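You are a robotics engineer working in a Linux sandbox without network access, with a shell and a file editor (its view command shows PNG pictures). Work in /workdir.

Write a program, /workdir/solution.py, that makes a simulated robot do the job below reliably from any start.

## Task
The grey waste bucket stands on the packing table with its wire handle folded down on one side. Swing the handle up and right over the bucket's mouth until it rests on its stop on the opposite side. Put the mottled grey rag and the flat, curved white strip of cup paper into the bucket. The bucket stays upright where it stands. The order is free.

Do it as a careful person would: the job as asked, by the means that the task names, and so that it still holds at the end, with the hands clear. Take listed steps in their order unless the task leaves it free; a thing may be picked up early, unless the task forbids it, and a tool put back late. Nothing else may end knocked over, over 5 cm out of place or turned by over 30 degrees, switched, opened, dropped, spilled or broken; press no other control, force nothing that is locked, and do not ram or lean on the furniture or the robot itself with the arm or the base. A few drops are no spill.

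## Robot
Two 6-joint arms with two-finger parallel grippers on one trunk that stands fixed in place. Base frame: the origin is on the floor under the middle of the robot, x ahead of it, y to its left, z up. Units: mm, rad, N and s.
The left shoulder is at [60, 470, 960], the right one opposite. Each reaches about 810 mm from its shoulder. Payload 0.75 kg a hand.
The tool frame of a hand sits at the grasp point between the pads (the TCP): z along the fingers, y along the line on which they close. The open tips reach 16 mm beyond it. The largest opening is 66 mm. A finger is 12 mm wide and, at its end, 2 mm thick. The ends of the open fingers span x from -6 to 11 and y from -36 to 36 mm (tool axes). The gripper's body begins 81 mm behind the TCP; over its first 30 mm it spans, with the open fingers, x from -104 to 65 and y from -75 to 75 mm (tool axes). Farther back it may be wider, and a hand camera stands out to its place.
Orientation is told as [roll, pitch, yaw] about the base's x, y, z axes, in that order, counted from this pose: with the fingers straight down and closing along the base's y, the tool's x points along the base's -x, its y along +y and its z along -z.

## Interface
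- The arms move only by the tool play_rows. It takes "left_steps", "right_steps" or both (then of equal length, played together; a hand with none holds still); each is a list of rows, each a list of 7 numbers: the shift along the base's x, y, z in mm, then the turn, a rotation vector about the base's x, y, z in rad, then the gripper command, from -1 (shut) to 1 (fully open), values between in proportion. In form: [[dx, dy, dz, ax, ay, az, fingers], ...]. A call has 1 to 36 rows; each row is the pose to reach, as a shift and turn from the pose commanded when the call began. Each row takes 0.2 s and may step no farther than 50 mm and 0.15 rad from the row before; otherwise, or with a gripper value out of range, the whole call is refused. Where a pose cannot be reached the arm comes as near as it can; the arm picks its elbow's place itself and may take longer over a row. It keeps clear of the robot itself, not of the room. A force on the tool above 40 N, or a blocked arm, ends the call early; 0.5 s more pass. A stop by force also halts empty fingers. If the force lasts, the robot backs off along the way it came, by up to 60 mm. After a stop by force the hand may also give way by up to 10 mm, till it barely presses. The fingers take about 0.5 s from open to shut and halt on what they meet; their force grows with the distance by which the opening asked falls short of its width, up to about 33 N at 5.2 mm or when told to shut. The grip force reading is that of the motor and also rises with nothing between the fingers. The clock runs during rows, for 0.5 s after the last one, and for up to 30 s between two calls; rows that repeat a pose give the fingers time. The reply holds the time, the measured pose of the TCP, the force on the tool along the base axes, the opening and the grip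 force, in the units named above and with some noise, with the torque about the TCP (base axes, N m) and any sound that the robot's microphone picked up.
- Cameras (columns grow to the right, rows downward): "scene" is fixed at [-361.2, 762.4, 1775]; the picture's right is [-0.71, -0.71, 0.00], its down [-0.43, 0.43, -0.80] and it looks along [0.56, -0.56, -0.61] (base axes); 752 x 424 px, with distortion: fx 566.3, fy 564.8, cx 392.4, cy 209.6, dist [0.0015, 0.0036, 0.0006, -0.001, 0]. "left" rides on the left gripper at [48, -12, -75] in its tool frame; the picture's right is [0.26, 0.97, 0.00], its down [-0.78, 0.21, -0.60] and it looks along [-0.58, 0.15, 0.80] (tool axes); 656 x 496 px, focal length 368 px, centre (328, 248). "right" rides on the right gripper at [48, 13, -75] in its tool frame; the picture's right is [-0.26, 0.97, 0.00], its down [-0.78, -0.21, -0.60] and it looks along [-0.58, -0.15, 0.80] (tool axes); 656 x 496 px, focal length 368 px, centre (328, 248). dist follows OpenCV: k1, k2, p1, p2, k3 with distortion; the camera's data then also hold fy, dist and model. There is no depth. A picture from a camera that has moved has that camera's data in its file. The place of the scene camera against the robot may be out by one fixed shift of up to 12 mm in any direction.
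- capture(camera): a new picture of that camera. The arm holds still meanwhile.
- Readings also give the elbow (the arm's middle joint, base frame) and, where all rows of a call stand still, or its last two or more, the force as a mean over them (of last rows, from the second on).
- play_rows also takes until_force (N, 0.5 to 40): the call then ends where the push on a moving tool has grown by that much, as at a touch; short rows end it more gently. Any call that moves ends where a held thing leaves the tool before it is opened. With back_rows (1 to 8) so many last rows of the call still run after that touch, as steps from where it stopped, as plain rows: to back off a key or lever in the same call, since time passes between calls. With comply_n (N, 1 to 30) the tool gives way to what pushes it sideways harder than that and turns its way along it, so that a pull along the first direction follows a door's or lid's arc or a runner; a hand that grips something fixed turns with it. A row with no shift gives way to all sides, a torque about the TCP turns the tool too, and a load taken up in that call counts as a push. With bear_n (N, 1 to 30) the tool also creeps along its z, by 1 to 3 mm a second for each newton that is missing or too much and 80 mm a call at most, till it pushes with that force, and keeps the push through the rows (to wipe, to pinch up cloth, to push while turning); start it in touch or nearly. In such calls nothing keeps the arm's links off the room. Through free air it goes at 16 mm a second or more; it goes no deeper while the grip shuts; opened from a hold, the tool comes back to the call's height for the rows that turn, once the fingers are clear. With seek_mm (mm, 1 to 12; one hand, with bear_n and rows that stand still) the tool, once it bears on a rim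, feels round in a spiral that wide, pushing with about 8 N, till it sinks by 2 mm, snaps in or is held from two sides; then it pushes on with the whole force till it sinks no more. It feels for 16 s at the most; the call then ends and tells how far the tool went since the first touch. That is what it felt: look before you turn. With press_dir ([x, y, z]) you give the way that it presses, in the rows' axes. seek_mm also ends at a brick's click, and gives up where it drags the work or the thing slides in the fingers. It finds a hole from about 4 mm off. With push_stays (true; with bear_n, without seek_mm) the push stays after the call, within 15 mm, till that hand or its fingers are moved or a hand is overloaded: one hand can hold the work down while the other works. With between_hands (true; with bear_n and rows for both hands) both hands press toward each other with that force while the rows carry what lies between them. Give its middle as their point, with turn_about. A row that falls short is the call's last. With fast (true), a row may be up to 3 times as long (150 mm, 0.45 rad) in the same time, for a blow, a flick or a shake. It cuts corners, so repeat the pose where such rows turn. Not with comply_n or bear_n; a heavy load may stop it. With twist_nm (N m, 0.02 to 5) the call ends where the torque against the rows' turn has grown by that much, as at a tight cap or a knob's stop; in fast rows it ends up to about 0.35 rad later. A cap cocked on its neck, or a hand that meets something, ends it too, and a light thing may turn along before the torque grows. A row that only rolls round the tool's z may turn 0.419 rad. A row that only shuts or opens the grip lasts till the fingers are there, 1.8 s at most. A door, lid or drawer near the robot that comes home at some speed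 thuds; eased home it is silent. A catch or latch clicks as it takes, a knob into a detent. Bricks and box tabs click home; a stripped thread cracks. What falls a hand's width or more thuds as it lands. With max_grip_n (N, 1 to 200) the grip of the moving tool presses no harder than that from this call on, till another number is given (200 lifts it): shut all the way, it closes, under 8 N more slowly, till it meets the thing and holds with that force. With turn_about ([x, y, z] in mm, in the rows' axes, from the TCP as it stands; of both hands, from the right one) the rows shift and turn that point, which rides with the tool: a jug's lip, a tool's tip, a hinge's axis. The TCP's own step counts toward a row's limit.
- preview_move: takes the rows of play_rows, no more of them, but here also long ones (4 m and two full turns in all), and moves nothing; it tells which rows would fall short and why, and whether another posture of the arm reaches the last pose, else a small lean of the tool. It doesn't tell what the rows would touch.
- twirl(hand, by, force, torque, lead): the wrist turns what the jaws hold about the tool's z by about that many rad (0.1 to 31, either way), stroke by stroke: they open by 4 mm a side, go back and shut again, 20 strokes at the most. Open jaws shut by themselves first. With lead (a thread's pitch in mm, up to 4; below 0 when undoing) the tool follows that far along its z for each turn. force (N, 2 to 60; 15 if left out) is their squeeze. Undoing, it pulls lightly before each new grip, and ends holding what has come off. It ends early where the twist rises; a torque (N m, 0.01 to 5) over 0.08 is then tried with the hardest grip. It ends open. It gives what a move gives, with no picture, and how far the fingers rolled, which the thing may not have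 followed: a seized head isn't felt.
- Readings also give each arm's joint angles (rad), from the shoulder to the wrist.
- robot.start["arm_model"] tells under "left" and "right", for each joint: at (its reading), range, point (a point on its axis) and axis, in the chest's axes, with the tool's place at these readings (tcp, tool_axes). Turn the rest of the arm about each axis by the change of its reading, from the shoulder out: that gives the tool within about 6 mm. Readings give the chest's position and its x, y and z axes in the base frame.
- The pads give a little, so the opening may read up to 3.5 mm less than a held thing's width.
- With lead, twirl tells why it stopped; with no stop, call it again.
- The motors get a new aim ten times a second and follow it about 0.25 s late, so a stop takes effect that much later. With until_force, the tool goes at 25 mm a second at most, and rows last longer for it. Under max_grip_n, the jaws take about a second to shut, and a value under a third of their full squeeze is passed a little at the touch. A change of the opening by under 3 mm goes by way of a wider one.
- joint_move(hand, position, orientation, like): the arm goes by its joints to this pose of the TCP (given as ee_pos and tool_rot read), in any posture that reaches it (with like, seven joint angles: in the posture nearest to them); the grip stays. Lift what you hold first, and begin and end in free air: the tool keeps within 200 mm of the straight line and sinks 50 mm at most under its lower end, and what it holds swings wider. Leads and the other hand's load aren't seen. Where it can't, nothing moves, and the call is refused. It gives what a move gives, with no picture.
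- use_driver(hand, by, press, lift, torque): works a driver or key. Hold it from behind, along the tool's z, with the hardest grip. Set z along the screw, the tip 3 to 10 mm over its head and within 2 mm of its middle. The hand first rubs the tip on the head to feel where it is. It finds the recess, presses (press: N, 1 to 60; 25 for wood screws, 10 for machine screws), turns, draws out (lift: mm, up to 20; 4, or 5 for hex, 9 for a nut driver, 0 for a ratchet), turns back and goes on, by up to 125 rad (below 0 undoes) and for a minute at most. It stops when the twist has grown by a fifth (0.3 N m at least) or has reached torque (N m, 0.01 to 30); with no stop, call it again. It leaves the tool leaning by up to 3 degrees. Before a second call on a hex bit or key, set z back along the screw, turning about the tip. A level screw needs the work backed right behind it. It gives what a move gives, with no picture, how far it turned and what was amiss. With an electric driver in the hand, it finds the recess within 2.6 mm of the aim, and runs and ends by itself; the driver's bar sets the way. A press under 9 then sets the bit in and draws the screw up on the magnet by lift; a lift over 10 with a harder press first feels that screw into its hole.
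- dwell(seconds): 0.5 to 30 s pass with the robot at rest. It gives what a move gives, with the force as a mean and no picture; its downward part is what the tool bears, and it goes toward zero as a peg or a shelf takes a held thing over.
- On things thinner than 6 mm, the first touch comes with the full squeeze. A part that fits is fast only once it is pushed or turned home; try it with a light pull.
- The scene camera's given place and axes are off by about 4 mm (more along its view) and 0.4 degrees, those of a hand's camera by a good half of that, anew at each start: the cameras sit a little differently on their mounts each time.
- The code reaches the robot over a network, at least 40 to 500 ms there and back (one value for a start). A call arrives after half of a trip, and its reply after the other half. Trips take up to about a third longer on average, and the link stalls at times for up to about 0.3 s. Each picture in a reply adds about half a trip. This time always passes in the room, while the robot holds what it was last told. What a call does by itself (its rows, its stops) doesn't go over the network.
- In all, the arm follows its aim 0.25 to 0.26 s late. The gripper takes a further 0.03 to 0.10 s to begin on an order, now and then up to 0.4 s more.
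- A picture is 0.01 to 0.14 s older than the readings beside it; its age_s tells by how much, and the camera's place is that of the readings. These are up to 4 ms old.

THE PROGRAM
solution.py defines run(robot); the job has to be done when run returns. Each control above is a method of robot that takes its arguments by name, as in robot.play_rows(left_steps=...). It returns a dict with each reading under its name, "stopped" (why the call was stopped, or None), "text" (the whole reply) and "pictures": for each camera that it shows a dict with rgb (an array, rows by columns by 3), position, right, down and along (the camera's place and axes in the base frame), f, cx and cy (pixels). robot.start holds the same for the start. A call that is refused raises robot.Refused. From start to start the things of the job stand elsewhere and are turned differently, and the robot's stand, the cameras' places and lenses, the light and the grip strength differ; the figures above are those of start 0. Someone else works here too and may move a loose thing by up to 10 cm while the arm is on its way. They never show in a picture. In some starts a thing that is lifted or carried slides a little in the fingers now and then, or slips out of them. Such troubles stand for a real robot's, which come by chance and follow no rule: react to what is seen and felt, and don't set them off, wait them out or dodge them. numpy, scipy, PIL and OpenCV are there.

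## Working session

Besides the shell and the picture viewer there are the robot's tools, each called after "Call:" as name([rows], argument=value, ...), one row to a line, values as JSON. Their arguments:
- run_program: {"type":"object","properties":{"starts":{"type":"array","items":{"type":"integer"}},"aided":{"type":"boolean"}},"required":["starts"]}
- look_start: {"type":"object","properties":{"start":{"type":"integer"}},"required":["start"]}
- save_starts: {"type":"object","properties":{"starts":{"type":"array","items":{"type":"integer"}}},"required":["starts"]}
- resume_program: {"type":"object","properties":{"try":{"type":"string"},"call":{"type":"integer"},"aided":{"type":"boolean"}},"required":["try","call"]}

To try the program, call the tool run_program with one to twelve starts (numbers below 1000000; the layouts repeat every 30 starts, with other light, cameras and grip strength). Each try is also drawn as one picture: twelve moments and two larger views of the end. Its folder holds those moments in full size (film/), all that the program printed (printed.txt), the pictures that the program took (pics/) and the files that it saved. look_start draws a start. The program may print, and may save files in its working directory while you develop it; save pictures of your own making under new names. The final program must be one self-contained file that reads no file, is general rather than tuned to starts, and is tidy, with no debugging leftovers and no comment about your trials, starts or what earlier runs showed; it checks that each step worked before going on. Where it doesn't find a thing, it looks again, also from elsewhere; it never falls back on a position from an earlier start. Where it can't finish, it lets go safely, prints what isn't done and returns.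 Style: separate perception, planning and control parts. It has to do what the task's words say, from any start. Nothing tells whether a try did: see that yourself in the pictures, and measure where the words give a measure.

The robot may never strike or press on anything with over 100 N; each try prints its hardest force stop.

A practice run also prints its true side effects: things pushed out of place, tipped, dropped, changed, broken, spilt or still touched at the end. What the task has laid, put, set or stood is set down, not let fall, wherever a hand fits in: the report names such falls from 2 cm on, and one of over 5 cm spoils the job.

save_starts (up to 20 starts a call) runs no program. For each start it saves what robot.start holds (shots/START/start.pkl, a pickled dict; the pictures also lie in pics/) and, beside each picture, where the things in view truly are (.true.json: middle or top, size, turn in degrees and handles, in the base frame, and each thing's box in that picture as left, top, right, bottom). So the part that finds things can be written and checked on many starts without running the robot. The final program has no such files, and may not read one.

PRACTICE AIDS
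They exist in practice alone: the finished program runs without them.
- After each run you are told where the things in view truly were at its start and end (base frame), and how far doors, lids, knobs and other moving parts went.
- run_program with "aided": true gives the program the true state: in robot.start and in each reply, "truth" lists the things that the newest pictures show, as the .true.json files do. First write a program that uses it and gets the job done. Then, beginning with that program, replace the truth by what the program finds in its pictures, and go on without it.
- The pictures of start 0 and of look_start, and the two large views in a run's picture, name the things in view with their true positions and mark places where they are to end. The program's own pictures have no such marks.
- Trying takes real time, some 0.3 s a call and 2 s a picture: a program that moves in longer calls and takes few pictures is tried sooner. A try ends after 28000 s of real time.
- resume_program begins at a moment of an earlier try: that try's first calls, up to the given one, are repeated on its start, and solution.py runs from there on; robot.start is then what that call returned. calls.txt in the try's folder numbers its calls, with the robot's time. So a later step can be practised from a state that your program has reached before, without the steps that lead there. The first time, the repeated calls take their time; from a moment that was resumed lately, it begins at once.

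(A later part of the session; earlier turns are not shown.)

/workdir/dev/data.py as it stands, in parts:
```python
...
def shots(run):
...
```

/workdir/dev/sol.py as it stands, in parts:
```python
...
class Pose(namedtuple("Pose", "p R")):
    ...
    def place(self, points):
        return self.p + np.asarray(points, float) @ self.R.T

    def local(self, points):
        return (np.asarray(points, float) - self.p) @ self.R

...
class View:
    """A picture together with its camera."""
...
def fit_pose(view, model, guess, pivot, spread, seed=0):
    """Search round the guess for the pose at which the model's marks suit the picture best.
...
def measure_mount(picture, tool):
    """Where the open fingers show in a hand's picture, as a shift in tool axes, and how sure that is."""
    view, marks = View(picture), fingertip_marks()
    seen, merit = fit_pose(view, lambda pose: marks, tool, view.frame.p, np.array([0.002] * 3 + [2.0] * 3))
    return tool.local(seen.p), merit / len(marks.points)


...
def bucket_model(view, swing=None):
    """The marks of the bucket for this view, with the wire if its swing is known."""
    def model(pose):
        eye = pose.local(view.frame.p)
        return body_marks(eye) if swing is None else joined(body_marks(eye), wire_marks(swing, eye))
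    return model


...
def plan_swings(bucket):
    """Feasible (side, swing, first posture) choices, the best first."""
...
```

Call:
run_program(starts=[1,2,3,4], aided=true)

```text
start 1: the program ran to its end; ended at 48 s after 39 calls; force stops 0; side effects: none; picture: runs/007_start1/film.png
truly, at the start (base frame, mm): waste bucket handle middle [499.0, -38.0, 988.0], turned to 93.0 degrees (shut 93.0, open -93.0); cotton rag middle [260.0, -220.0, 753.0], its own corners [[179.0, -169.0, 751.0], [207.0, -307.0, 751.0], [338.0, -268.0, 756.0], [311.0, -134.0, 752.0]], 93% lying open; waste bucket middle [484.0, 94.0, 883.0], turned 6.0 degrees; paper cup blank middle [280.0, 300.0, 750.0], its own corners [[217.0, 335.0, 750.0], [284.0, 228.0, 750.0], [339.0, 238.0, 750.0], [250.0, 380.0, 750.0]], 100% lying open; top cup middle [430.0, -370.0, 876.0], turned -90.0 degrees; top cup middle [425.0, -280.0, 876.0], turned -23.0 degrees; counted cup stack middle [430.0, -370.0, 823.0], turned -90.0 degrees; top cup middle [530.0, -365.0, 876.0], turned 111.0 degrees; counted cup stack middle [425.0, -280.0, 823.0], turned -23.0 degrees; top cup middle [525.0, -270.0, 876.0], turned 178.0 degrees; cup scale tare button middle [414.0, 415.0, 769.0], slid to -0.0 (shut 0.0, open 2.0); counted cup stack middle [530.0, -365.0, 823.0], turned 111.0 degrees; top cup middle [435.0, -190.0, 876.0], turned 44.0 degrees; sealer timer dial middle [414.0, 314.0, 771.0], turned to 105.0 degrees (shut 0.0, open 245.0); sealer arm middle [585.0, 300.0, 880.0], turned to 24.0 degrees (shut 24.0, open 0.0); cup scale middle [500.0, 470.0, 759.0], turned -90.0 degrees
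truly, at the end (base frame, mm): waste bucket handle middle [496.0, 241.0, 988.0], turned to -93.0 degrees (shut 93.0, open -93.0); cotton rag middle [260.0, -220.0, 753.0], its own corners [[179.0, -169.0, 751.0], [207.0, -307.0, 751.0], [338.0, -268.0, 756.0], [311.0, -134.0, 752.0]], 93% lying open; waste bucket middle [502.0, 108.0, 883.0], turned 2.0 degrees; paper cup blank middle [280.0, 300.0, 750.0], its own corners [[217.0, 335.0, 750.0], [284.0, 228.0, 750.0], [339.0, 238.0, 750.0], [250.0, 380.0, 750.0]], 100% lying open; sealer arm middle [585.0, 300.0, 880.0], turned to 24.0 degrees (shut 24.0, open 0.0); top cup middle [430.0, -370.0, 876.0], turned -90.0 degrees; sealer timer dial middle [414.0, 314.0, 771.0], turned to 105.0 degrees (shut 0.0, open 245.0); top cup middle [425.0, -280.0, 876.0], turned -23.0 degrees; counted cup stack middle [430.0, -370.0, 823.0], turned -90.0 degrees; top cup middle [530.0, -365.0, 876.0], turned 111.0 degrees; cup scale tare button middle [414.0, 415.0, 769.0], slid to -0.0 (shut 0.0, open 2.0); plastic sleeve middle [511.0, 180.0, 750.0], its own corners [[621.0, 134.0, 750.0], [621.0, 228.0, 750.0], [406.0, 226.0, 750.0], [406.0, 132.0, 750.0]], 100% lying open; heat sealer middle [585.0, 300.0, 791.0], turned -90.0 degrees; counted cup stack middle [425.0, -280.0, 823.0], turned -23.0 degrees; top cup middle [525.0, -270.0, 876.0], turned 178.0 degrees; counted cup stack middle [530.0, -365.0, 823.0], turned 111.0 degrees
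truly, parts that move: waste bucket handle turns from 93 (shut) to -93 (open) degrees: 93 at the start, -93 to 93 on the way, -93 at the end; cup scale tare button slides from 0 (shut) to 2 (open) mm: -0 at the start, -0 to -0 on the way, -0 at the end; sealer timer dial turns from 0 (shut) to 245 (open) degrees: 105 at the start, 105 to 105 on the way, 105 at the end; sealer arm turns from 24 (shut) to 0 (open) degrees: 24 at the start, 24 to 24 on the way, 24 at the end

start 2: the program ran to its end; ended at 38 s after 39 calls; force stops 0; side effects: none; picture: runs/007_start2/film.png
truly, at the start (base frame, mm): waste bucket handle middle [360.0, -45.0, 988.0], turned to 93.0 degrees (shut 93.0, open -93.0); cotton rag middle [310.0, -270.0, 753.0], its own corners [[229.0, -219.0, 751.0], [257.0, -357.0, 751.0], [388.0, -318.0, 756.0], [361.0, -184.0, 752.0]], 93% lying open; waste bucket middle [491.0, -23.0, 883.0], turned -81.0 degrees; paper cup blank middle [330.0, 250.0, 750.0], its own corners [[267.0, 285.0, 750.0], [334.0, 178.0, 750.0], [389.0, 188.0, 750.0], [300.0, 330.0, 750.0]], 100% lying open; top cup middle [480.0, -420.0, 876.0], turned -90.0 degrees; top cup middle [475.0, -330.0, 876.0], turned -23.0 degrees; counted cup stack middle [480.0, -420.0, 823.0], turned -90.0 degrees; counted cup stack middle [475.0, -330.0, 823.0], turned -23.0 degrees; top cup middle [580.0, -415.0, 876.0], turned 111.0 degrees; top cup middle [485.0, -240.0, 876.0], turned 44.0 degrees; top cup middle [575.0, -320.0, 876.0], turned 178.0 degrees; counted cup stack middle [580.0, -415.0, 823.0], turned 111.0 degrees; cup scale tare button middle [464.0, 365.0, 769.0], slid to -0.0 (shut 0.0, open 2.0); counted cup stack middle [485.0, -240.0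, 823.0], turned 44.0 degrees
truly, at the end (base frame, mm): waste bucket handle middle [614.0, -20.0, 989.0], turned to -93.0 degrees (shut 93.0, open -93.0); cotton rag middle [310.0, -270.0, 753.0], its own corners [[229.0, -219.0, 751.0], [257.0, -357.0, 751.0], [388.0, -318.0, 756.0], [361.0, -184.0, 752.0]], 93% lying open; waste bucket middle [481.0, -20.0, 883.0], turned -90.0 degrees; paper cup blank middle [330.0, 250.0, 750.0], its own corners [[267.0, 285.0, 750.0], [334.0, 178.0, 750.0], [389.0, 188.0, 750.0], [300.0, 330.0, 750.0]], 100% lying open; top cup middle [485.0, -240.0, 876.0], turned 44.0 degrees; lid middle [865.0, -185.0, 960.0], turned -90.0 degrees; counted cup stack middle [485.0, -240.0, 823.0], turned 44.0 degrees; top cup middle [685.0, -405.0, 876.0], turned -115.0 degrees; top cup middle [580.0, -415.0, 876.0], turned 111.0 degrees; top cup middle [810.0, -397.0, 956.0], turned -61.0 degrees; plastic sleeve middle [553.0, -110.0, 750.0], its own corners [[661.0, -161.0, 750.0], [664.0, -67.0, 750.0], [449.0, -59.0, 750.0], [446.0, -153.0, 750.0]], 100% lying open; test cup middle [750.0, -90.0, 775.0], turned 90.0 degrees; paper cup stack middle [810.0, -396.0, 903.0], turned -61.0 degrees; water bottle middle [865.0, -185.0, 856.0], turned -90.0 degrees; counted cup stack middle [685.0, -405.0, 823.0], turned -115.0 degrees; counted cup stack middle [580.0, -415.0, 823.0], turned 111.0 degrees
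truly, parts that move: waste bucket handle turns from 93 (shut) to -93 (open) degrees: 93 at the start, -93 to 93 on the way, -93 at the end; cup scale tare button slides from 0 (shut) to 2 (open) mm: -0 at the start, -0 to -0 on the way, -0 at the end; hand wheel turns from 0 (shut) to 360 (open) degrees: 0 at the start, 0 to 0 on the way, 0 at the end

start 3: the program ran to its end; ended at 43 s after 39 calls; force stops 0; side effects: none; picture: runs/007_start3/film.png
truly, at the start (base frame, mm): waste bucket handle middle [390.0, -57.0, 988.0], turned to 93.0 degrees (shut 93.0, open -93.0); cotton rag middle [260.0, -220.0, 753.0], its own corners [[179.0, -169.0, 751.0], [207.0, -307.0, 751.0], [338.0, -268.0, 756.0], [311.0, -134.0, 752.0]], 93% lying open; waste bucket middle [437.0, 67.0, 883.0], turned -20.0 degrees; paper cup blank middle [280.0, 300.0, 750.0], its own corners [[217.0, 335.0, 750.0], [284.0, 228.0, 750.0], [339.0, 238.0, 750.0], [250.0, 380.0, 750.0]], 100% lying open; top cup middle [430.0, -370.0, 876.0], turned -90.0 degrees; top cup middle [425.0, -280.0, 876.0], turned -23.0 degrees; counted cup stack middle [430.0, -370.0, 823.0], turned -90.0 degrees; top cup middle [530.0, -365.0, 876.0], turned 111.0 degrees; counted cup stack middle [425.0, -280.0, 823.0], turned -23.0 degrees; top cup middle [525.0, -270.0, 876.0], turned 178.0 degrees; cup scale tare button middle [414.0, 415.0, 769.0], slid to -0.0 (shut 0.0, open 2.0); counted cup stack middle [530.0, -365.0, 823.0], turned 111.0 degrees; top cup middle [435.0, -190.0, 876.0], turned 44.0 degrees; sealer timer dial middle [414.0, 314.0, 771.0], turned to 105.0 degrees (shut 0.0, open 245.0); sealer arm middle [585.0, 300.0, 880.0], turned to 24.0 degrees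 (shut 24.0, open 0.0); cup scale middle [500.0, 470.0, 759.0], turned -90.0 degrees
truly, at the end (base frame, mm): waste bucket handle middle [494.0, 196.0, 988.0], turned to -93.0 degrees (shut 93.0, open -93.0); cotton rag middle [260.0, -220.0, 753.0], its own corners [[179.0, -169.0, 751.0], [207.0, -307.0, 751.0], [338.0, -268.0, 756.0], [311.0, -134.0, 752.0]], 93% lying open; waste bucket middle [448.0, 72.0, 883.0], turned -21.0 degrees; paper cup blank middle [280.0, 300.0, 750.0], its own corners [[217.0, 335.0, 750.0], [284.0, 228.0, 750.0], [339.0, 238.0, 750.0], [250.0, 380.0, 750.0]], 100% lying open; sealer arm middle [585.0, 300.0, 880.0], turned to 24.0 degrees (shut 24.0, open 0.0); top cup middle [430.0, -370.0, 876.0], turned -90.0 degrees; sealer timer dial middle [414.0, 314.0, 771.0], turned to 105.0 degrees (shut 0.0, open 245.0); top cup middle [425.0, -280.0, 876.0], turned -23.0 degrees; cup scale tare button middle [414.0, 415.0, 769.0], slid to -0.0 (shut 0.0, open 2.0); plastic sleeve middle [504.0, 175.0, 750.0], its own corners [[614.0, 130.0, 750.0], [613.0, 224.0, 750.0], [398.0, 221.0, 750.0], [399.0, 128.0, 750.0]], 100% lying open; counted cup stack middle [430.0, -370.0, 823.0], turned -90.0 degrees; top cup middle [530.0, -365.0, 876.0], turned 111.0 degrees; heat sealer middle [585.0, 300.0, 791.0], turned -90.0 degrees; counted cup stack middle [425.0, -280.0, 823.0], turned -23.0 degrees; plastic sleeve middle [502.0, 62.0, 750.0], its own corners [[613.0, 20.0, 750.0], [609.0, 114.0, 750.0], [394.0, 104.0, 750.0], [399.0, 10.0, 750.0]], 100% lying open; top cup middle [525.0, -270.0, 876.0], turned 178.0 degrees
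truly, parts that move: waste bucket handle turns from 93 (shut) to -93 (open) degrees: 93 at the start, -93 to 93 on the way, -93 at the end; cup scale tare button slides from 0 (shut) to 2 (open) mm: -0 at the start, -0 to -0 on the way, -0 at the end; sealer timer dial turns from 0 (shut) to 245 (open) degrees: 105 at the start, 105 to 105 on the way, 105 at the end; sealer arm turns from 24 (shut) to 0 (open) degrees: 24 at the start, 24 to 24 on the way, 24 at the end

start 4: the program ran to its end; ended at 49 s after 39 calls; force stops 0; side effects: none; picture: runs/007_start4/film.png
truly, at the start (base frame, mm): waste bucket handle middle [592.0, 10.0, 989.0], turned to 93.0 degrees (shut 93.0, open -93.0); cotton rag middle [360.0, -220.0, 753.0], its own corners [[279.0, -169.0, 751.0], [307.0, -307.0, 751.0], [438.0, -268.0, 756.0], [411.0, -134.0, 752.0]], 93% lying open; waste bucket middle [470.0, 61.0, 883.0], turned 67.0 degrees; paper cup blank middle [380.0, 300.0, 750.0], its own corners [[317.0, 335.0, 750.0], [384.0, 228.0, 750.0], [439.0, 238.0, 750.0], [350.0, 380.0, 750.0]], 100% lying open; top cup middle [530.0, -370.0, 876.0], turned -90.0 degrees; top cup middle [525.0, -280.0, 876.0], turned -23.0 degrees; counted cup stack middle [530.0, -370.0, 823.0], turned -90.0 degrees; counted cup stack middle [525.0, -280.0, 823.0], turned -23.0 degrees; top cup middle [630.0, -365.0, 876.0], turned 111.0 degrees; cup scale tare button middle [514.0, 415.0, 769.0], slid to -0.0 (shut 0.0, open 2.0)
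truly, at the end (base frame, mm): waste bucket handle middle [348.0, 107.0, 988.0], turned to -93.0 degrees (shut 93.0, open -93.0); cotton rag middle [360.0, -220.0, 753.0], its own corners [[279.0, -169.0, 751.0], [307.0, -307.0, 751.0], [438.0, -268.0, 756.0], [411.0, -134.0, 752.0]], 93% lying open; waste bucket middle [474.0, 65.0, 883.0], turned 72.0 degrees; paper cup blank middle [380.0, 300.0, 750.0], its own corners [[317.0, 335.0, 750.0], [384.0, 228.0, 750.0], [439.0, 238.0, 750.0], [350.0, 380.0, 750.0]], 100% lying open; top cup middle [535.0, -190.0, 876.0], turned 44.0 degrees; counted cup stack middle [535.0, -190.0, 823.0], turned 44.0 degrees; top cup middle [525.0, -280.0, 876.0], turned -23.0 degrees; counted cup stack middle [525.0, -280.0, 823.0], turned -23.0 degrees; top cup middle [625.0, -270.0, 876.0], turned 178.0 degrees; cup scale tare button middle [514.0, 415.0, 769.0], slid to -0.0 (shut 0.0, open 2.0); plastic sleeve middle [603.0, -60.0, 750.0], its own corners [[711.0, -111.0, 750.0], [714.0, -17.0, 750.0], [500.0, -9.0, 750.0], [496.0, -103.0, 750.0]], 100% lying open
truly, parts that move: waste bucket handle turns from 93 (shut) to -93 (open) degrees: 93 at the start, -93 to 93 on the way, -93 at the end; cup scale tare button slides from 0 (shut) to 2 (open) mm: -0 at the start, -0 to -0 on the way, -0 at the end; sealer timer dial turns from 0 (shut) to 245 (open) degrees: 105 at the start, 105 to 105 on the way, 105 at the end
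```

```bash
cd /workdir; for d in runs/007_*; do echo $d; cat $d/o.txt; done
```

```text
runs/007_start1
left -1 [40. 52. 40. 36.]
hover fit 159 tip 203.3 62.0 est -3/20 true -3.0 [484.0, 94.0, 883.0] 0 6.0
close fit 114 tip 173.8 -8.9 est nan/0 true -3.0 [484.0, 94.0, 883.0] 0 6.0
up1 (143, -26) fit 85 tip 145.5 -25.8 est nan/0 true -3.0 [484.0, 94.0, 883.0] 0 6.0
up2 (141, -18) fit 84 tip 139.3 -20.1 est nan/0 true -3.0 [484.0, 94.0, 883.0] 0 6.0
up3 (139.5, -9) fit 76 tip 139.3 -8.9 est nan/0 true -2.5 [484.0, 94.0, 883.0] 0 6.0
up4 (139, 2) fit 82 tip 139.5 -1.7 est nan/0 true 1.9 [484.0, 94.0, 883.0] 0 6.0
up5 (138.5, 13) fit 91 tip 137.2 8.2 est nan/0 true 8.4 [485.0, 95.0, 884.0] 1 6.0
up6 (137.5, 22) fit 101 tip 140.2 23.2 est 16/22 true 16.5 [490.0, 98.0, 883.0] 0 6.0
up7 (134, 29) fit 108 tip 138.9 27.9 est 19/23 true 19.3 [490.0, 98.0, 883.0] 0 6.0
carry36 fit 94 tip 125.1 51.3 est 171/11 true 33.9 [495.0, 104.0, 883.0] 0 5.0
66 55.6 [502.0, 113.0, 883.0]
110 86.8 [502.0, 113.0, 883.0]
carry138 fit 113 tip 106.6 61.7 est 9/17 true 126.0 [502.0, 113.0, 883.0] 0 2.0
dn(120, 43) fit 125 tip 120.1 41.5 est nan/0 true 148.1 [502.0, 113.0, 883.0] 0 2.0
dn(129, 36) fit 121 tip 129.1 36.1 est nan/0 true 153.8 [502.0, 113.0, 883.0] 0 2.0
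dn(138, 29) fit 114 tip 137.9 30.3 est nan/0 true 160.4 [502.0, 113.0, 883.0] 0 2.0
dn(147, 24) fit 122 tip 149.2 24.9 est nan/0 true 183.0 [502.0, 108.0, 883.0] 0 2.0
dn(165, 26) fit 128 tip 165.3 25.4 est nan/0 true 183.0 [502.0, 108.0, 883.0] 0 2.0
away fit 167 tip 191.8 64.4 est 9/20 true 183.0 [502.0, 108.0, 883.0] 0 2.0
runs/007_start2
right 1 [52. 40. 20. 64.]
hover fit 101 tip 192.4 55.0 est 164/17 true -3.0 [491.0, -23.0, 883.0] 0 -81.0
close fit 74 tip 171.0 -7.6 est nan/0 true -3.0 [491.0, -23.0, 883.0] 0 -81.0
up1 (143, -26) fit 68 tip 142.0 -22.6 est nan/0 true -3.0 [491.0, -23.0, 883.0] 0 -81.0
up2 (141, -18) fit 68 tip 140.9 -19.2 est nan/0 true -3.0 [491.0, -23.0, 883.0] 0 -81.0
up3 (139.5, -9) fit 62 tip 138.9 -10.3 est nan/0 true -2.7 [491.0, -23.0, 883.0] 0 -81.0
up4 (139, 2) fit 65 tip 138.8 1.5 est nan/0 true 3.0 [491.0, -23.0, 883.0] 0 -81.0
up5 (138.5, 13) fit 68 tip 140.3 13.1 est nan/0 true 7.8 [491.0, -23.0, 883.0] 0 -81.0
up6 (137.5, 22) fit 55 tip 140.0 22.5 est 167/14 true 12.2 [492.0, -22.0, 883.0] 0 -80.0
up7 (134, 29) fit 63 tip 136.4 29.7 est 168/17 true 16.0 [492.0, -22.0, 883.0] 0 -80.0
carry36 fit 78 tip 117.0 54.8 est 171/18 true 33.0 [492.0, -22.0, 883.0] 0 -80.0
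66 65.0 [492.0, -22.0, 883.0]
110 92.5 [492.0, -22.0, 883.0]
carry138 fit 95 tip 114.7 33.2 est 142/13 true 141.8 [485.0, -20.0, 883.0] 0 -85.0
dn(120, 43) fit 89 tip 123.2 44.2 est nan/0 true 152.1 [479.0, -19.0, 883.0] 0 -89.0
dn(129, 36) fit 95 tip 128.7 39.6 est nan/0 true 183.0 [481.0, -20.0, 883.0] 0 -90.0
dn(138, 29) fit 92 tip 137.7 29.8 est nan/0 true 183.0 [481.0, -20.0, 883.0] 0 -90.0
dn(147, 24) fit 93 tip 151.2 24.3 est nan/0 true 183.0 [481.0, -20.0, 883.0] 0 -90.0
dn(165, 26) fit 97 tip 167.8 25.6 est nan/0 true 183.0 [481.0, -20.0, 883.0] 0 -90.0
away fit 105 tip 195.2 59.0 est 177/15 true 183.0 [481.0, -20.0, 883.0] 0 -90.0
runs/007_start3
left -1 [52. 52. 36. 52.]
hover fit 149 tip 197.0 63.9 est 171/20 true -3.0 [437.0, 67.0, 883.0] 0 -20.0
close fit 105 tip 177.4 -11.7 est nan/0 true -3.0 [437.0, 67.0, 883.0] 0 -20.0
up1 (143, -26) fit 95 tip 145.5 -28.4 est nan/0 true -3.0 [437.0, 67.0, 883.0] 0 -20.0
up2 (141, -18) fit 102 tip 141.5 -15.7 est nan/0 true -3.0 [437.0, 67.0, 883.0] 0 -20.0
up3 (139.5, -9) fit 83 tip 139.6 -10.7 est nan/0 true -3.0 [437.0, 67.0, 883.0] 0 -20.0
up4 (139, 2) fit 85 tip 136.0 1.3 est nan/0 true 3.6 [437.0, 67.0, 883.0] 0 -20.0
up5 (138.5, 13) fit 89 tip 135.3 9.0 est nan/0 true 7.2 [437.0, 67.0, 883.0] 0 -20.0
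up6 (137.5, 22) fit 91 tip 139.0 26.8 est 171/20 true 15.3 [443.0, 70.0, 883.0] 0 -21.0
up7 (134, 29) fit 92 tip 138.4 28.7 est 171/21 true 16.6 [443.0, 70.0, 883.0] 0 -21.0
carry36 fit 86 tip 119.5 60.4 est 172/21 true 36.1 [448.0, 73.0, 883.0] 0 -22.0
66 65.6 [448.0, 73.0, 883.0]
110 96.0 [448.0, 73.0, 883.0]
carry138 fit 124 tip 113.9 49.1 est 7/15 true 140.5 [447.0, 71.0, 883.0] 0 -20.0
dn(120, 43) fit 117 tip 121.9 40.2 est nan/0 true 151.9 [447.0, 71.0, 883.0] 0 -20.0
dn(129, 36) fit 127 tip 130.7 33.8 est nan/0 true 158.0 [447.0, 71.0, 883.0] 0 -20.0
dn(138, 29) fit 107 tip 133.7 25.6 est nan/0 true 164.5 [447.0, 71.0, 883.0] 0 -20.0
dn(147, 24) fit 120 tip 146.9 18.7 est nan/0 true 183.0 [448.0, 72.0, 883.0] 0 -21.0
dn(165, 26) fit 131 tip 164.1 21.5 est nan/0 true 183.0 [448.0, 72.0, 883.0] 0 -21.0
away fit 154 tip 191.9 55.2 est 182/16 true 183.0 [448.0, 72.0, 883.0] 0 -21.0
runs/007_start4
right -1 [40. 40.  8. 56.]
hover fit 112 tip 195.4 55.4 est 170/19 true -3.0 [470.0, 61.0, 883.0] 0 67.0
close fit 115 tip 175.9 -12.3 est nan/0 true -3.0 [470.0, 61.0, 883.0] 0 67.0
up1 (143, -26) fit 106 tip 146.6 -27.2 est nan/0 true -3.0 [470.0, 61.0, 883.0] 0 67.0
up2 (141, -18) fit 104 tip 140.1 -21.2 est nan/0 true -3.0 [470.0, 61.0, 883.0] 0 67.0
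up3 (139.5, -9) fit 91 tip 141.0 -8.6 est nan/0 true -2.1 [470.0, 61.0, 883.0] 0 67.0
up4 (139, 2) fit 88 tip 140.9 3.7 est nan/0 true 4.9 [470.0, 61.0, 883.0] 0 68.0
up5 (138.5, 13) fit 85 tip 138.8 8.8 est nan/0 true 8.4 [469.0, 62.0, 883.0] 1 67.0
up6 (137.5, 22) fit 61 tip 135.2 19.6 est 170/12 true 11.8 [469.0, 64.0, 885.0] 1 67.0
up7 (134, 29) fit 60 tip 136.0 34.1 est 169/17 true 20.3 [469.0, 64.0, 885.0] 1 67.0
carry36 fit 64 tip 129.2 43.6 est 170/23 true 31.0 [466.0, 68.0, 883.0] 0 66.0
66 64.9 [466.0, 67.0, 883.0]
110 90.3 [466.0, 67.0, 883.0]
carry138 fit 96 tip 117.5 49.1 est 157/9 true 129.5 [471.0, 66.0, 883.0] 0 69.0
dn(120, 43) fit 87 tip 125.2 44.3 est nan/0 true 145.4 [475.0, 65.0, 883.0] 0 72.0
dn(129, 36) fit 84 tip 126.5 39.0 est nan/0 true 153.1 [475.0, 65.0, 883.0] 0 72.0
dn(138, 29) fit 74 tip 140.1 29.7 est nan/0 true 162.3 [475.0, 65.0, 883.0] 0 72.0
dn(147, 24) fit 83 tip 149.8 26.1 est nan/0 true 183.0 [474.0, 65.0, 883.0] 0 72.0
dn(165, 26) fit 73 tip 168.9 27.2 est nan/0 true 183.0 [474.0, 65.0, 883.0] 0 72.0
away fit 90 tip 193.2 62.6 est 183/20 true 183.0 [474.0, 65.0, 883.0] 0 72.0
```

```bash
cd /workdir/dev; cat > t4.py <<'EOF'
from data import *
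for run in('007_start1','007_start2','007_start3','007_start4'):
    D=shots(run); B0=D[0]['B']; side,sw,q=plan_swings(B0)[0]; m=np.median([measure_mount(d['pic'],d['tool'])[0] for d in D[:8]],0); print(run,side,m)
    for d in D:
        if d['tag']=='mid' or d['tag'].startswith('dn(1'+'6'): continue
        v=View(d['pic'],side); T=d['tool']; L=sw.lift if d['tag'][:2] in('ho','cl','up') or d['tag']=='carry36' else sw.land
        F,s=max((fit_pose(v,bucket_model(v,d['swing']),d['B'],T.p,np.r_[.04,.04,.04,6,6,6],k) for k in range(2)),key=lambda x:x[1])
        a=B0.local(T.place(L.tip)); true=d['B'].place(F.local(T.place(L.tip+m))); e=(true-T.place(L.tip))@B0.R
        print('  %-16s read r %.1f z %.1f | true-read rad %.1f z %.1f'%(d['tag'],np.hypot(*a[:2]),a[2],e@L.out,e[2]))
EOF
python3 t4.py
```

```text
007_start1 left [-0.1  0.4 -1.1]
  hover            read r 188.7 z 50.4 | true-read rad 14.2 z 11.8
  close            read r 159.0 z -19.8 | true-read rad 14.7 z 10.8
  up1 (143, -26)   read r 129.3 z -36.9 | true-read rad 15.9 z 11.2
  up2 (141, -18)   read r 123.6 z -31.6 | true-read rad 15.6 z 11.4
  up3 (139.5, -9)  read r 124.2 z -19.8 | true-read rad 15.4 z 11.0
  up4 (139, 2)     read r 124.4 z -12.8 | true-read rad 15.2 z 10.9
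  up5 (138.5, 13)  read r 119.5 z 0.3 | true-read rad 16.5 z 7.9
  up6 (137.5, 22)  read r 119.4 z 12.1 | true-read rad 14.0 z 10.9
  up7 (134, 29)    read r 118.0 z 16.9 | true-read rad 14.0 z 10.9
  carry36          read r 104.2 z 38.6 | true-read rad 14.2 z 10.7
  carry138         read r 112.1 z 51.1 | true-read rad -8.3 z 10.6
  dn(120, 43)      read r 134.0 z 31.6 | true-read rad -10.1 z 10.1
  dn(129, 36)      read r 140.8 z 26.0 | true-read rad -9.5 z 10.0
  dn(138, 29)      read r 150.2 z 20.1 | true-read rad -9.9 z 10.2
  dn(147, 24)      read r 159.9 z 16.4 | true-read rad -11.0 z 9.2
  away             read r 201.8 z 54.4 | true-read rad -10.7 z 11.2
007_start2 right [ 1.5 -1.6 -2.1]
  hover            read r 190.7 z 60.2 | true-read rad 1.6 z -4.9
  close            read r 168.5 z -3.2 | true-read rad 2.4 z -4.0
  up1 (143, -26)   read r 140.3 z -18.3 | true-read rad 2.0 z -3.5
  up2 (141, -18)   read r 139.5 z -15.2 | true-read rad 1.2 z -4.0
  up3 (139.5, -9)  read r 137.6 z -5.6 | true-read rad 1.8 z -4.4
  up4 (139, 2)     read r 137.4 z 6.2 | true-read rad 1.7 z -4.4
  up5 (138.5, 13)  read r 138.4 z 16.7 | true-read rad 1.7 z -3.9
  up6 (137.5, 22)  read r 135.5 z 26.0 | true-read rad 4.2 z -2.4
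  up7 (134, 29)    read r 133.1 z 33.4 | true-read rad 2.8 z -3.0
  carry36          read r 115.4 z 58.3 | true-read rad 1.5 z -4.3
  carry138         read r 126.0 z 44.3 | true-read rad -4.8 z -12.2
  dn(120, 43)      read r 130.8 z 53.6 | true-read rad -2.6 z -9.7
  dn(129, 36)      read r 139.5 z 49.2 | true-read rad -7.1 z -8.2
  dn(138, 29)      read r 148.0 z 39.1 | true-read rad -7.6 z -8.7
  dn(147, 24)      read r 158.0 z 34.4 | true-read rad -6.8 z -7.6
  away             read r 202.1 z 69.5 | true-read rad -5.9 z -9.7
007_start3 left [ 1.1  0.5 -0.8]
  hover            read r 188.9 z 51.9 | true-read rad 9.4 z 12.0
  close            read r 165.6 z -22.2 | true-read rad 11.5 z 10.5
  up1 (143, -26)   read r 132.9 z -38.1 | true-read rad 12.0 z 9.3
  up2 (141, -18)   read r 129.6 z -25.4 | true-read rad 11.9 z 9.5
  up3 (139.5, -9)  read r 127.8 z -21.0 | true-read rad 11.3 z 9.5
  up4 (139, 2)     read r 125.2 z -8.8 | true-read rad 11.0 z 9.6
  up5 (138.5, 13)  read r 124.5 z -1.3 | true-read rad 10.9 z 9.8
  up6 (137.5, 22)  read r 122.9 z 16.4 | true-read rad 9.5 z 9.6
  up7 (134, 29)    read r 122.3 z 18.8 | true-read rad 9.8 z 9.6
  carry36          read r 100.3 z 49.6 | true-read rad 8.5 z 10.4
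  carry138         read r 125.3 z 37.7 | true-read rad -11.1 z 12.1
  dn(120, 43)      read r 135.4 z 29.8 | true-read rad -10.7 z 9.3
  dn(129, 36)      read r 143.9 z 24.1 | true-read rad -12.2 z 9.5
  dn(138, 29)      read r 151.5 z 15.2 | true-read rad -12.6 z 8.8
  dn(147, 24)      read r 161.2 z 10.0 | true-read rad -13.0 z 9.0
  away             read r 204.3 z 44.8 | true-read rad -11.4 z 10.7
007_start4 right [ 1.3 -2.1 -3.1]
  hover            read r 188.6 z 51.4 | true-read rad 8.9 z 4.0
  close            read r 169.7 z -14.7 | true-read rad 7.0 z 2.4
  up1 (143, -26)   read r 138.2 z -30.2 | true-read rad 9.1 z 3.0
  up2 (141, -18)   read r 132.1 z -24.6 | true-read rad 8.9 z 3.5
  up3 (139.5, -9)  read r 132.2 z -12.4 | true-read rad 8.8 z 3.4
  up4 (139, 2)     read r 131.3 z -0.5 | true-read rad 11.3 z 4.6
  up5 (138.5, 13)  read r 129.6 z 6.4 | true-read rad 9.7 z 2.9
  up6 (137.5, 22)  read r 128.3 z 17.3 | true-read rad -2.8 z 0.9
  up7 (134, 29)    read r 126.0 z 31.5 | true-read rad 3.2 z -0.5
  carry36          read r 117.0 z 41.8 | true-read rad 6.1 z 1.1
  carry138         read r 127.7 z 44.8 | true-read rad -6.6 z 3.1
  dn(120, 43)      read r 134.8 z 39.4 | true-read rad -7.8 z 2.4
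  dn(129, 36)      read r 142.1 z 32.6 | true-read rad -10.2 z 2.6
  dn(138, 29)      read r 152.0 z 25.5 | true-read rad -14.5 z 4.1
  dn(147, 24)      read r 159.6 z 22.9 | true-read rad -13.9 z 3.6
  away             read r 203.0 z 60.2 | true-read rad -13.0 z 3.6
```

```bash
cd /workdir; ls -la . dev dev/parts runs; cat dev/build.sh; cat dev/parts/a_base.py
```

```text
.:
total 36
drwxr-xr-x  8 agent agent 4096 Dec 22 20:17 .
drwxr-xr-x 22 root  root  4096 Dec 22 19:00 ..
drwxr-xr-x  4 agent agent 4096 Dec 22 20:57 dev
drwxr-xr-x  2 agent agent 4096 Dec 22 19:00 pics
drwxr-xr-x 17 agent agent 4096 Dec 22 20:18 runs
drwxr-xr-x 32 agent agent 4096 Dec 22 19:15 shots
-rw-r--r--  1 agent agent   67 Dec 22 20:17 solution.py
drwxr-xr-x  3 agent agent 4096 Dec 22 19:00 start0
drwxr-xr-x  2 agent agent 4096 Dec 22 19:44 v

dev:
total 115896
drwxr-xr-x 4 agent agent     4096 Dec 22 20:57 .
drwxr-xr-x 8 agent agent     4096 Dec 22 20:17 ..
drwxr-xr-x 2 agent agent     4096 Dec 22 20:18 __pycache__
-rwxr-xr-x 1 agent agent      180 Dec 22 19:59 build.sh
-rw-r--r-- 1 agent agent      658 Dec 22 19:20 crop.py
-rw-r--r-- 1 agent agent     1714 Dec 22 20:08 data.py
-rw-r--r-- 1 agent agent     1900 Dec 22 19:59 exp1.py
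-rw-r--r-- 1 agent agent     2319 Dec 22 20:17 exp2.py
-rw-r--r-- 1 agent agent     2004 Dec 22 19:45 fit0.py
-rw-r--r-- 1 agent agent 17628784 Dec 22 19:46 fit1.pkl
-rw-r--r-- 1 agent agent     3322 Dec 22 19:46 fit1.py
-rw-r--r-- 1 agent agent     2377 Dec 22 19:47 fit2.py
-rw-r--r-- 1 agent agent 11753394 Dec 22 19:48 fit3.pkl
-rw-r--r-- 1 agent agent     3321 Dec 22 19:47 fit3.py
-rw-r--r-- 1 agent agent 24484957 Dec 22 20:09 fit4.pkl
-rw-r--r-- 1 agent agent     2444 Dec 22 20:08 fit4.py
-rw-r--r-- 1 agent agent     1057 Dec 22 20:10 fit5.py
-rw-r--r-- 1 agent agent 64636187 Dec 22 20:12 fit6.pkl
-rw-r--r-- 1 agent agent     1187 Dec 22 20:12 fit6.py
-rw-r--r-- 1 agent agent     1144 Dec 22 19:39 geo.py
-rw-r--r-- 1 agent agent     1265 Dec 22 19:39 hull.py
-rw-r--r-- 1 agent agent     3259 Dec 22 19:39 kin.py
-rw-r--r-- 1 agent agent     2359 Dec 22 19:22 lib0.py
-rw-r--r-- 1 agent agent      476 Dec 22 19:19 mont.py
-rw-r--r-- 1 agent agent     2493 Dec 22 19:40 mover.py
-rw-r--r-- 1 agent agent      490 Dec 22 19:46 ov.py
drwxr-xr-x 2 agent agent     4096 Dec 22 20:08 parts
-rw-r--r-- 1 agent agent     2343 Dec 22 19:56 plan0.py
-rw-r--r-- 1 agent agent     1563 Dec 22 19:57 plan1.py
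-rw-r--r-- 1 agent agent      634 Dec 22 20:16 plan2.py
-rw-r--r-- 1 agent agent      835 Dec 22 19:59 rec.py
-rw-r--r-- 1 agent agent      651 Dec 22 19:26 sheet.py
-rw-r--r-- 1 agent agent    29799 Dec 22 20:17 sol.py
-rw-r--r-- 1 agent agent     1085 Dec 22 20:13 t1.py
-rw-r--r-- 1 agent agent     1651 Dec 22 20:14 t2.py
-rw-r--r-- 1 agent agent      715 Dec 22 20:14 t3.py
-rw-r--r-- 1 agent agent      808 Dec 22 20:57 t4.py
-rw-r--r-- 1 agent agent     1035 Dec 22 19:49 tips.py

dev/parts:
total 44
drwxr-xr-x 2 agent agent  4096 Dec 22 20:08 .
drwxr-xr-x 4 agent agent  4096 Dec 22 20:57 ..
-rw-r--r-- 1 agent agent  6961 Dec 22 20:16 a_base.py
-rw-r--r-- 1 agent agent 10718 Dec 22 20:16 b_see.py
-rw-r--r-- 1 agent agent  7422 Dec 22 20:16 c_swing.py
-rw-r--r-- 1 agent agent  4692 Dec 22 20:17 d_arm.py

runs:
total 68
drwxr-xr-x 17 agent agent 4096 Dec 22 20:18 .
drwxr-xr-x  8 agent agent 4096 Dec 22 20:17 ..
drwxr-xr-x  4 agent agent 4096 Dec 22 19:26 003_start1
drwxr-xr-x  4 agent agent 4096 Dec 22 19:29 004_start1
drwxr-xr-x  4 agent agent 4096 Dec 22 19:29 004_start10
drwxr-xr-x  4 agent agent 4096 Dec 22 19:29 004_start6
drwxr-xr-x  4 agent agent 4096 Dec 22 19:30 004_start8
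drwxr-xr-x  4 agent agent 4096 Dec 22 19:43 005_start1
drwxr-xr-x  4 agent agent 4096 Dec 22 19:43 005_start2
drwxr-xr-x  4 agent agent 4096 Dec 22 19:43 005_start4
drwxr-xr-x  4 agent agent 4096 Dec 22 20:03 006_start1
drwxr-xr-x  4 agent agent 4096 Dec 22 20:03 006_start2
drwxr-xr-x  4 agent agent 4096 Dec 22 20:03 006_start7
drwxr-xr-x  4 agent agent 4096 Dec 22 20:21 007_start1
drwxr-xr-x  4 agent agent 4096 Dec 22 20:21 007_start2
drwxr-xr-x  4 agent agent 4096 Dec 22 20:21 007_start3
drwxr-xr-x  4 agent agent 4096 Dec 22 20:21 007_start4
#!/bin/bash
cd /workdir/dev; python3 - <<'P'
import glob
open('/workdir/dev/sol.py','w').write('\n\n'.join(open(f).read() for f in sorted(glob.glob('/workdir/dev/parts/*.py'))))
P
"""Swing the waste bucket's handle over, then put the rag and the paper strip in.

Units are mm and rad, in the robot's base frame unless a name says otherwise.
The file has four parts: models, perception, planning and control.
"""
import itertools
from collections import namedtuple

import cv2
import numpy as np
from scipy.ndimage import gaussian_filter, grey_dilation, map_coordinates
from scipy.optimize import least_squares
from scipy.spatial.transform import Rotation

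# =============================================================================
# Models: geometry, the robot, the things of the job
# =============================================================================

X, Y, Z = np.eye(3)
DOWN = np.diag([-1.0, 1.0, -1.0])        # tool axes at roll = pitch = yaw = 0


def unit(v):
    return np.asarray(v, float) / np.linalg.norm(v)


def turn(vector):
    return Rotation.from_rotvec(vector).as_matrix()


def turn_vector(matrix):
    return Rotation.from_matrix(matrix).as_rotvec()


def about_z(angle):
    c, s = np.cos(angle), np.sin(angle)
    return np.array([[c, -s, 0], [s, c, 0], [0, 0, 1]])


def about_y(angle):
    c, s = np.cos(angle), np.sin(angle)
    return np.array([[c, 0, s], [0, 1, 0], [-s, 0, c]])


def level(angle):
    """The horizontal unit vector with this heading."""
    return np.array([np.cos(angle), np.sin(angle), 0.0])


def wrap(angle):
    return (angle + np.pi) % (2 * np.pi) - np.pi


def axes_from(z, y):
    """Axes with this z, and with y as near to the given one as it can be."""
    z = unit(z)
    y = unit(y - z * np.dot(y, z))
    return np.column_stack([np.cross(y, z), y, z])


class Pose(namedtuple("Pose", "p R")):
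    """A frame: its origin, and its axes as the columns of R."""

    def place(self, points):
        return self.p + np.asarray(points, float) @ self.R.T

    def local(self, points):
        return (np.asarray(points, float) - self.p) @ self.R

    def __matmul__(self, other):
        return Pose(self.place(other.p), self.R @ other.R)

    def inverse(self):
        return Pose(-self.p @ self.R, self.R.T)

    def shifted(self, shift):
        return Pose(self.p + shift, self.R)

    def toward(self, other, share):
        return Pose(self.p + share * (other.p - self.p),
                    turn(share * turn_vector(other.R @ self.R.T)) @ self.R)

    def line_to(self, other, step=15.0, angle=0.08):
        """Evenly spaced poses from here (left out) to the other pose."""
        need = max(np.linalg.norm(other.p - self.p) / step,
                   np.linalg.norm(turn_vector(other.R @ self.R.T)) / angle)
        count = max(1, int(np.ceil(need)))
        return [self.toward(other, k / count) for k in range(1, count + 1)]


# ---- the arms ---------------------------------------------------------------

SIDES = ("left", "right")
SHOULDER = {"left": np.array([60.0, 470, 960]), "right": np.array([60.0, -470, 960])}
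JOINT_SIGN = {"left": np.array([-1, 1, 1, -1, 1, -1]), "right": np.ones(6)}
UPPER_ARM, FOREARM, WRIST_TO_TCP, ELBOW_BEND = 305.9, 300.0, 200.0, 0.1974
JOINT_LOW = np.array([-3.054, -1.815, 0.035, -3.054, -1.8326, -3.054])
JOINT_HIGH = np.array([3.054, 1.2217, 3.1067, 3.054, 2.199, 3.054])
REST = np.array([0.0, -0.335, 1.585, 0.0, 1.9, 0.0])
FULL_OPENING = 66.0
TIP_Z, TIP_X = 16.0, (-4.0, 9.0)         # the edge of a fingertip in tool axes


def arm_chain(side, q):
    """Elbow, wrist and tool pose at these joint angles."""
    heading = about_z(q[0])
    elbow = SHOULDER[side] + heading @ about_y(q[1] + ELBOW_BEND)[:, 2] * UPPER_ARM
    forearm = heading @ about_y(q[1] + q[2])
    wrist = elbow + forearm[:, 2] * FOREARM
    axes = forearm @ about_z(q[3]) @ about_y(q[4]) @ about_z(q[5])
    return elbow, wrist, Pose(wrist + axes[:, 2] * WRIST_TO_TCP, axes)


def tool_pose(side, q):
    return arm_chain(side, q)[2]


def postures(side, pose):
    """The joint angles (none, one or two sets) that put the tool at this pose."""
    reach = pose.p - pose.R[:, 2] * WRIST_TO_TCP - SHOULDER[side]
    length = np.linalg.norm(reach)
    if not 60 < length < UPPER_ARM + FOREARM:
        return []
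    heading = np.arctan2(reach[1], reach[0])
    slope = np.arctan2(np.hypot(*reach[:2]), reach[2])
    excess = UPPER_ARM ** 2 - FOREARM ** 2
    upper = slope - np.arccos((length ** 2 + excess) / (2 * UPPER_ARM * length))
    fore = slope + np.arccos((length ** 2 - excess) / (2 * FOREARM * length))
    rest = (about_z(heading) @ about_y(fore)).T @ pose.R
    bend = np.arccos(np.clip(rest[2, 2], -1, 1))
    first, last = np.arctan2(rest[1, 2], rest[0, 2]), np.arctan2(rest[2, 1], -rest[2, 0])
    wrists = (first, bend, last), (wrap(first + np.pi), -bend, wrap(last + np.pi))
    found = [np.array([heading, upper - ELBOW_BEND, fore - upper + ELBOW_BEND, *w]) for w in wrists]
    return [q for q in found if joint_room(q) > 0]


def joint_room(q):
    return min((q - JOINT_LOW).min(), (JOINT_HIGH - q).min())


def box_points(x, y, z, counts):
    return np.array(list(itertools.product(*(np.linspace(*span, n) for span, n in zip((x, y, z), counts)))))


HAND_BODY = np.vstack([
    box_points((-28, 28), (-77, 77), (-102, -60), (3, 7, 2)),       # finger rail
    box_points((-108, -60), (-23, 23), (-125, -80), (3, 3, 2)),     # bracket
    box_points((45, 65), (-24, 24), (-92, -70), (2, 3, 2)),         # camera
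    box_points((-33, 33), (-35, 35), (-225, -110), (3, 3, 5))])     # wrist


def finger_points(opening):
    """Points on the two wedge-shaped fingers, in tool axes."""
    points = []
    for share in np.linspace(0, 1, 5):
        for x in (TIP_X[0] - 12 * share, TIP_X[1] + 16 * share):
            for y in (opening / 2, opening / 2 + 2 + 25 * share):
                points += [(x, sign * y, TIP_Z - 71 * share) for sign in (-1, 1)]
    return np.array(points)


# ---- the table and the bucket -----------------------------------------------
# The bucket's frame lies in the middle of the handle's hinge line: z is up, y
# runs along that line and x points to the side where the handle starts.

TABLE_Z = 750.0
HINGE_Z = 995.0
RIM_TOP, RIM_OUTER, RIM_INNER = 21.0, 140.0, 131.0
# Circles of the bucket that show as edges, as (radius, height).
CREST, LIP, LEDGE, FLOOR = (136.2, 20.7), (140.0, 16.0), (135.3, 11.5), (101.5, -241.0)
SPOUT_SPAN, SPOUT_REACH = np.radians(27), 9.0            # the spout lies at -x
WIRE_RADIUS, WIRE_THICKNESS = 145.6, 4.0
GRIP_LENGTH, GRIP_THICKNESS = 90.0, 21.0
FIRST_STOP, LAST_STOP = np.radians(-3), np.radians(183)  # the handle's swing on its two stops


def handle_point(swing, along):
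    """A point of the wire; swing counts from the starting side, along from the hinge at -y."""
    out = WIRE_RADIUS * np.sin(along)
    return np.stack([out * np.cos(swing), -WIRE_RADIUS * np.cos(along), out * np.sin(swing)], -1)


def circle(radius, height, bearings):
    return np.stack([radius * np.cos(bearings), radius * np.sin(bearings), np.full_like(bearings, height)], -1)
```

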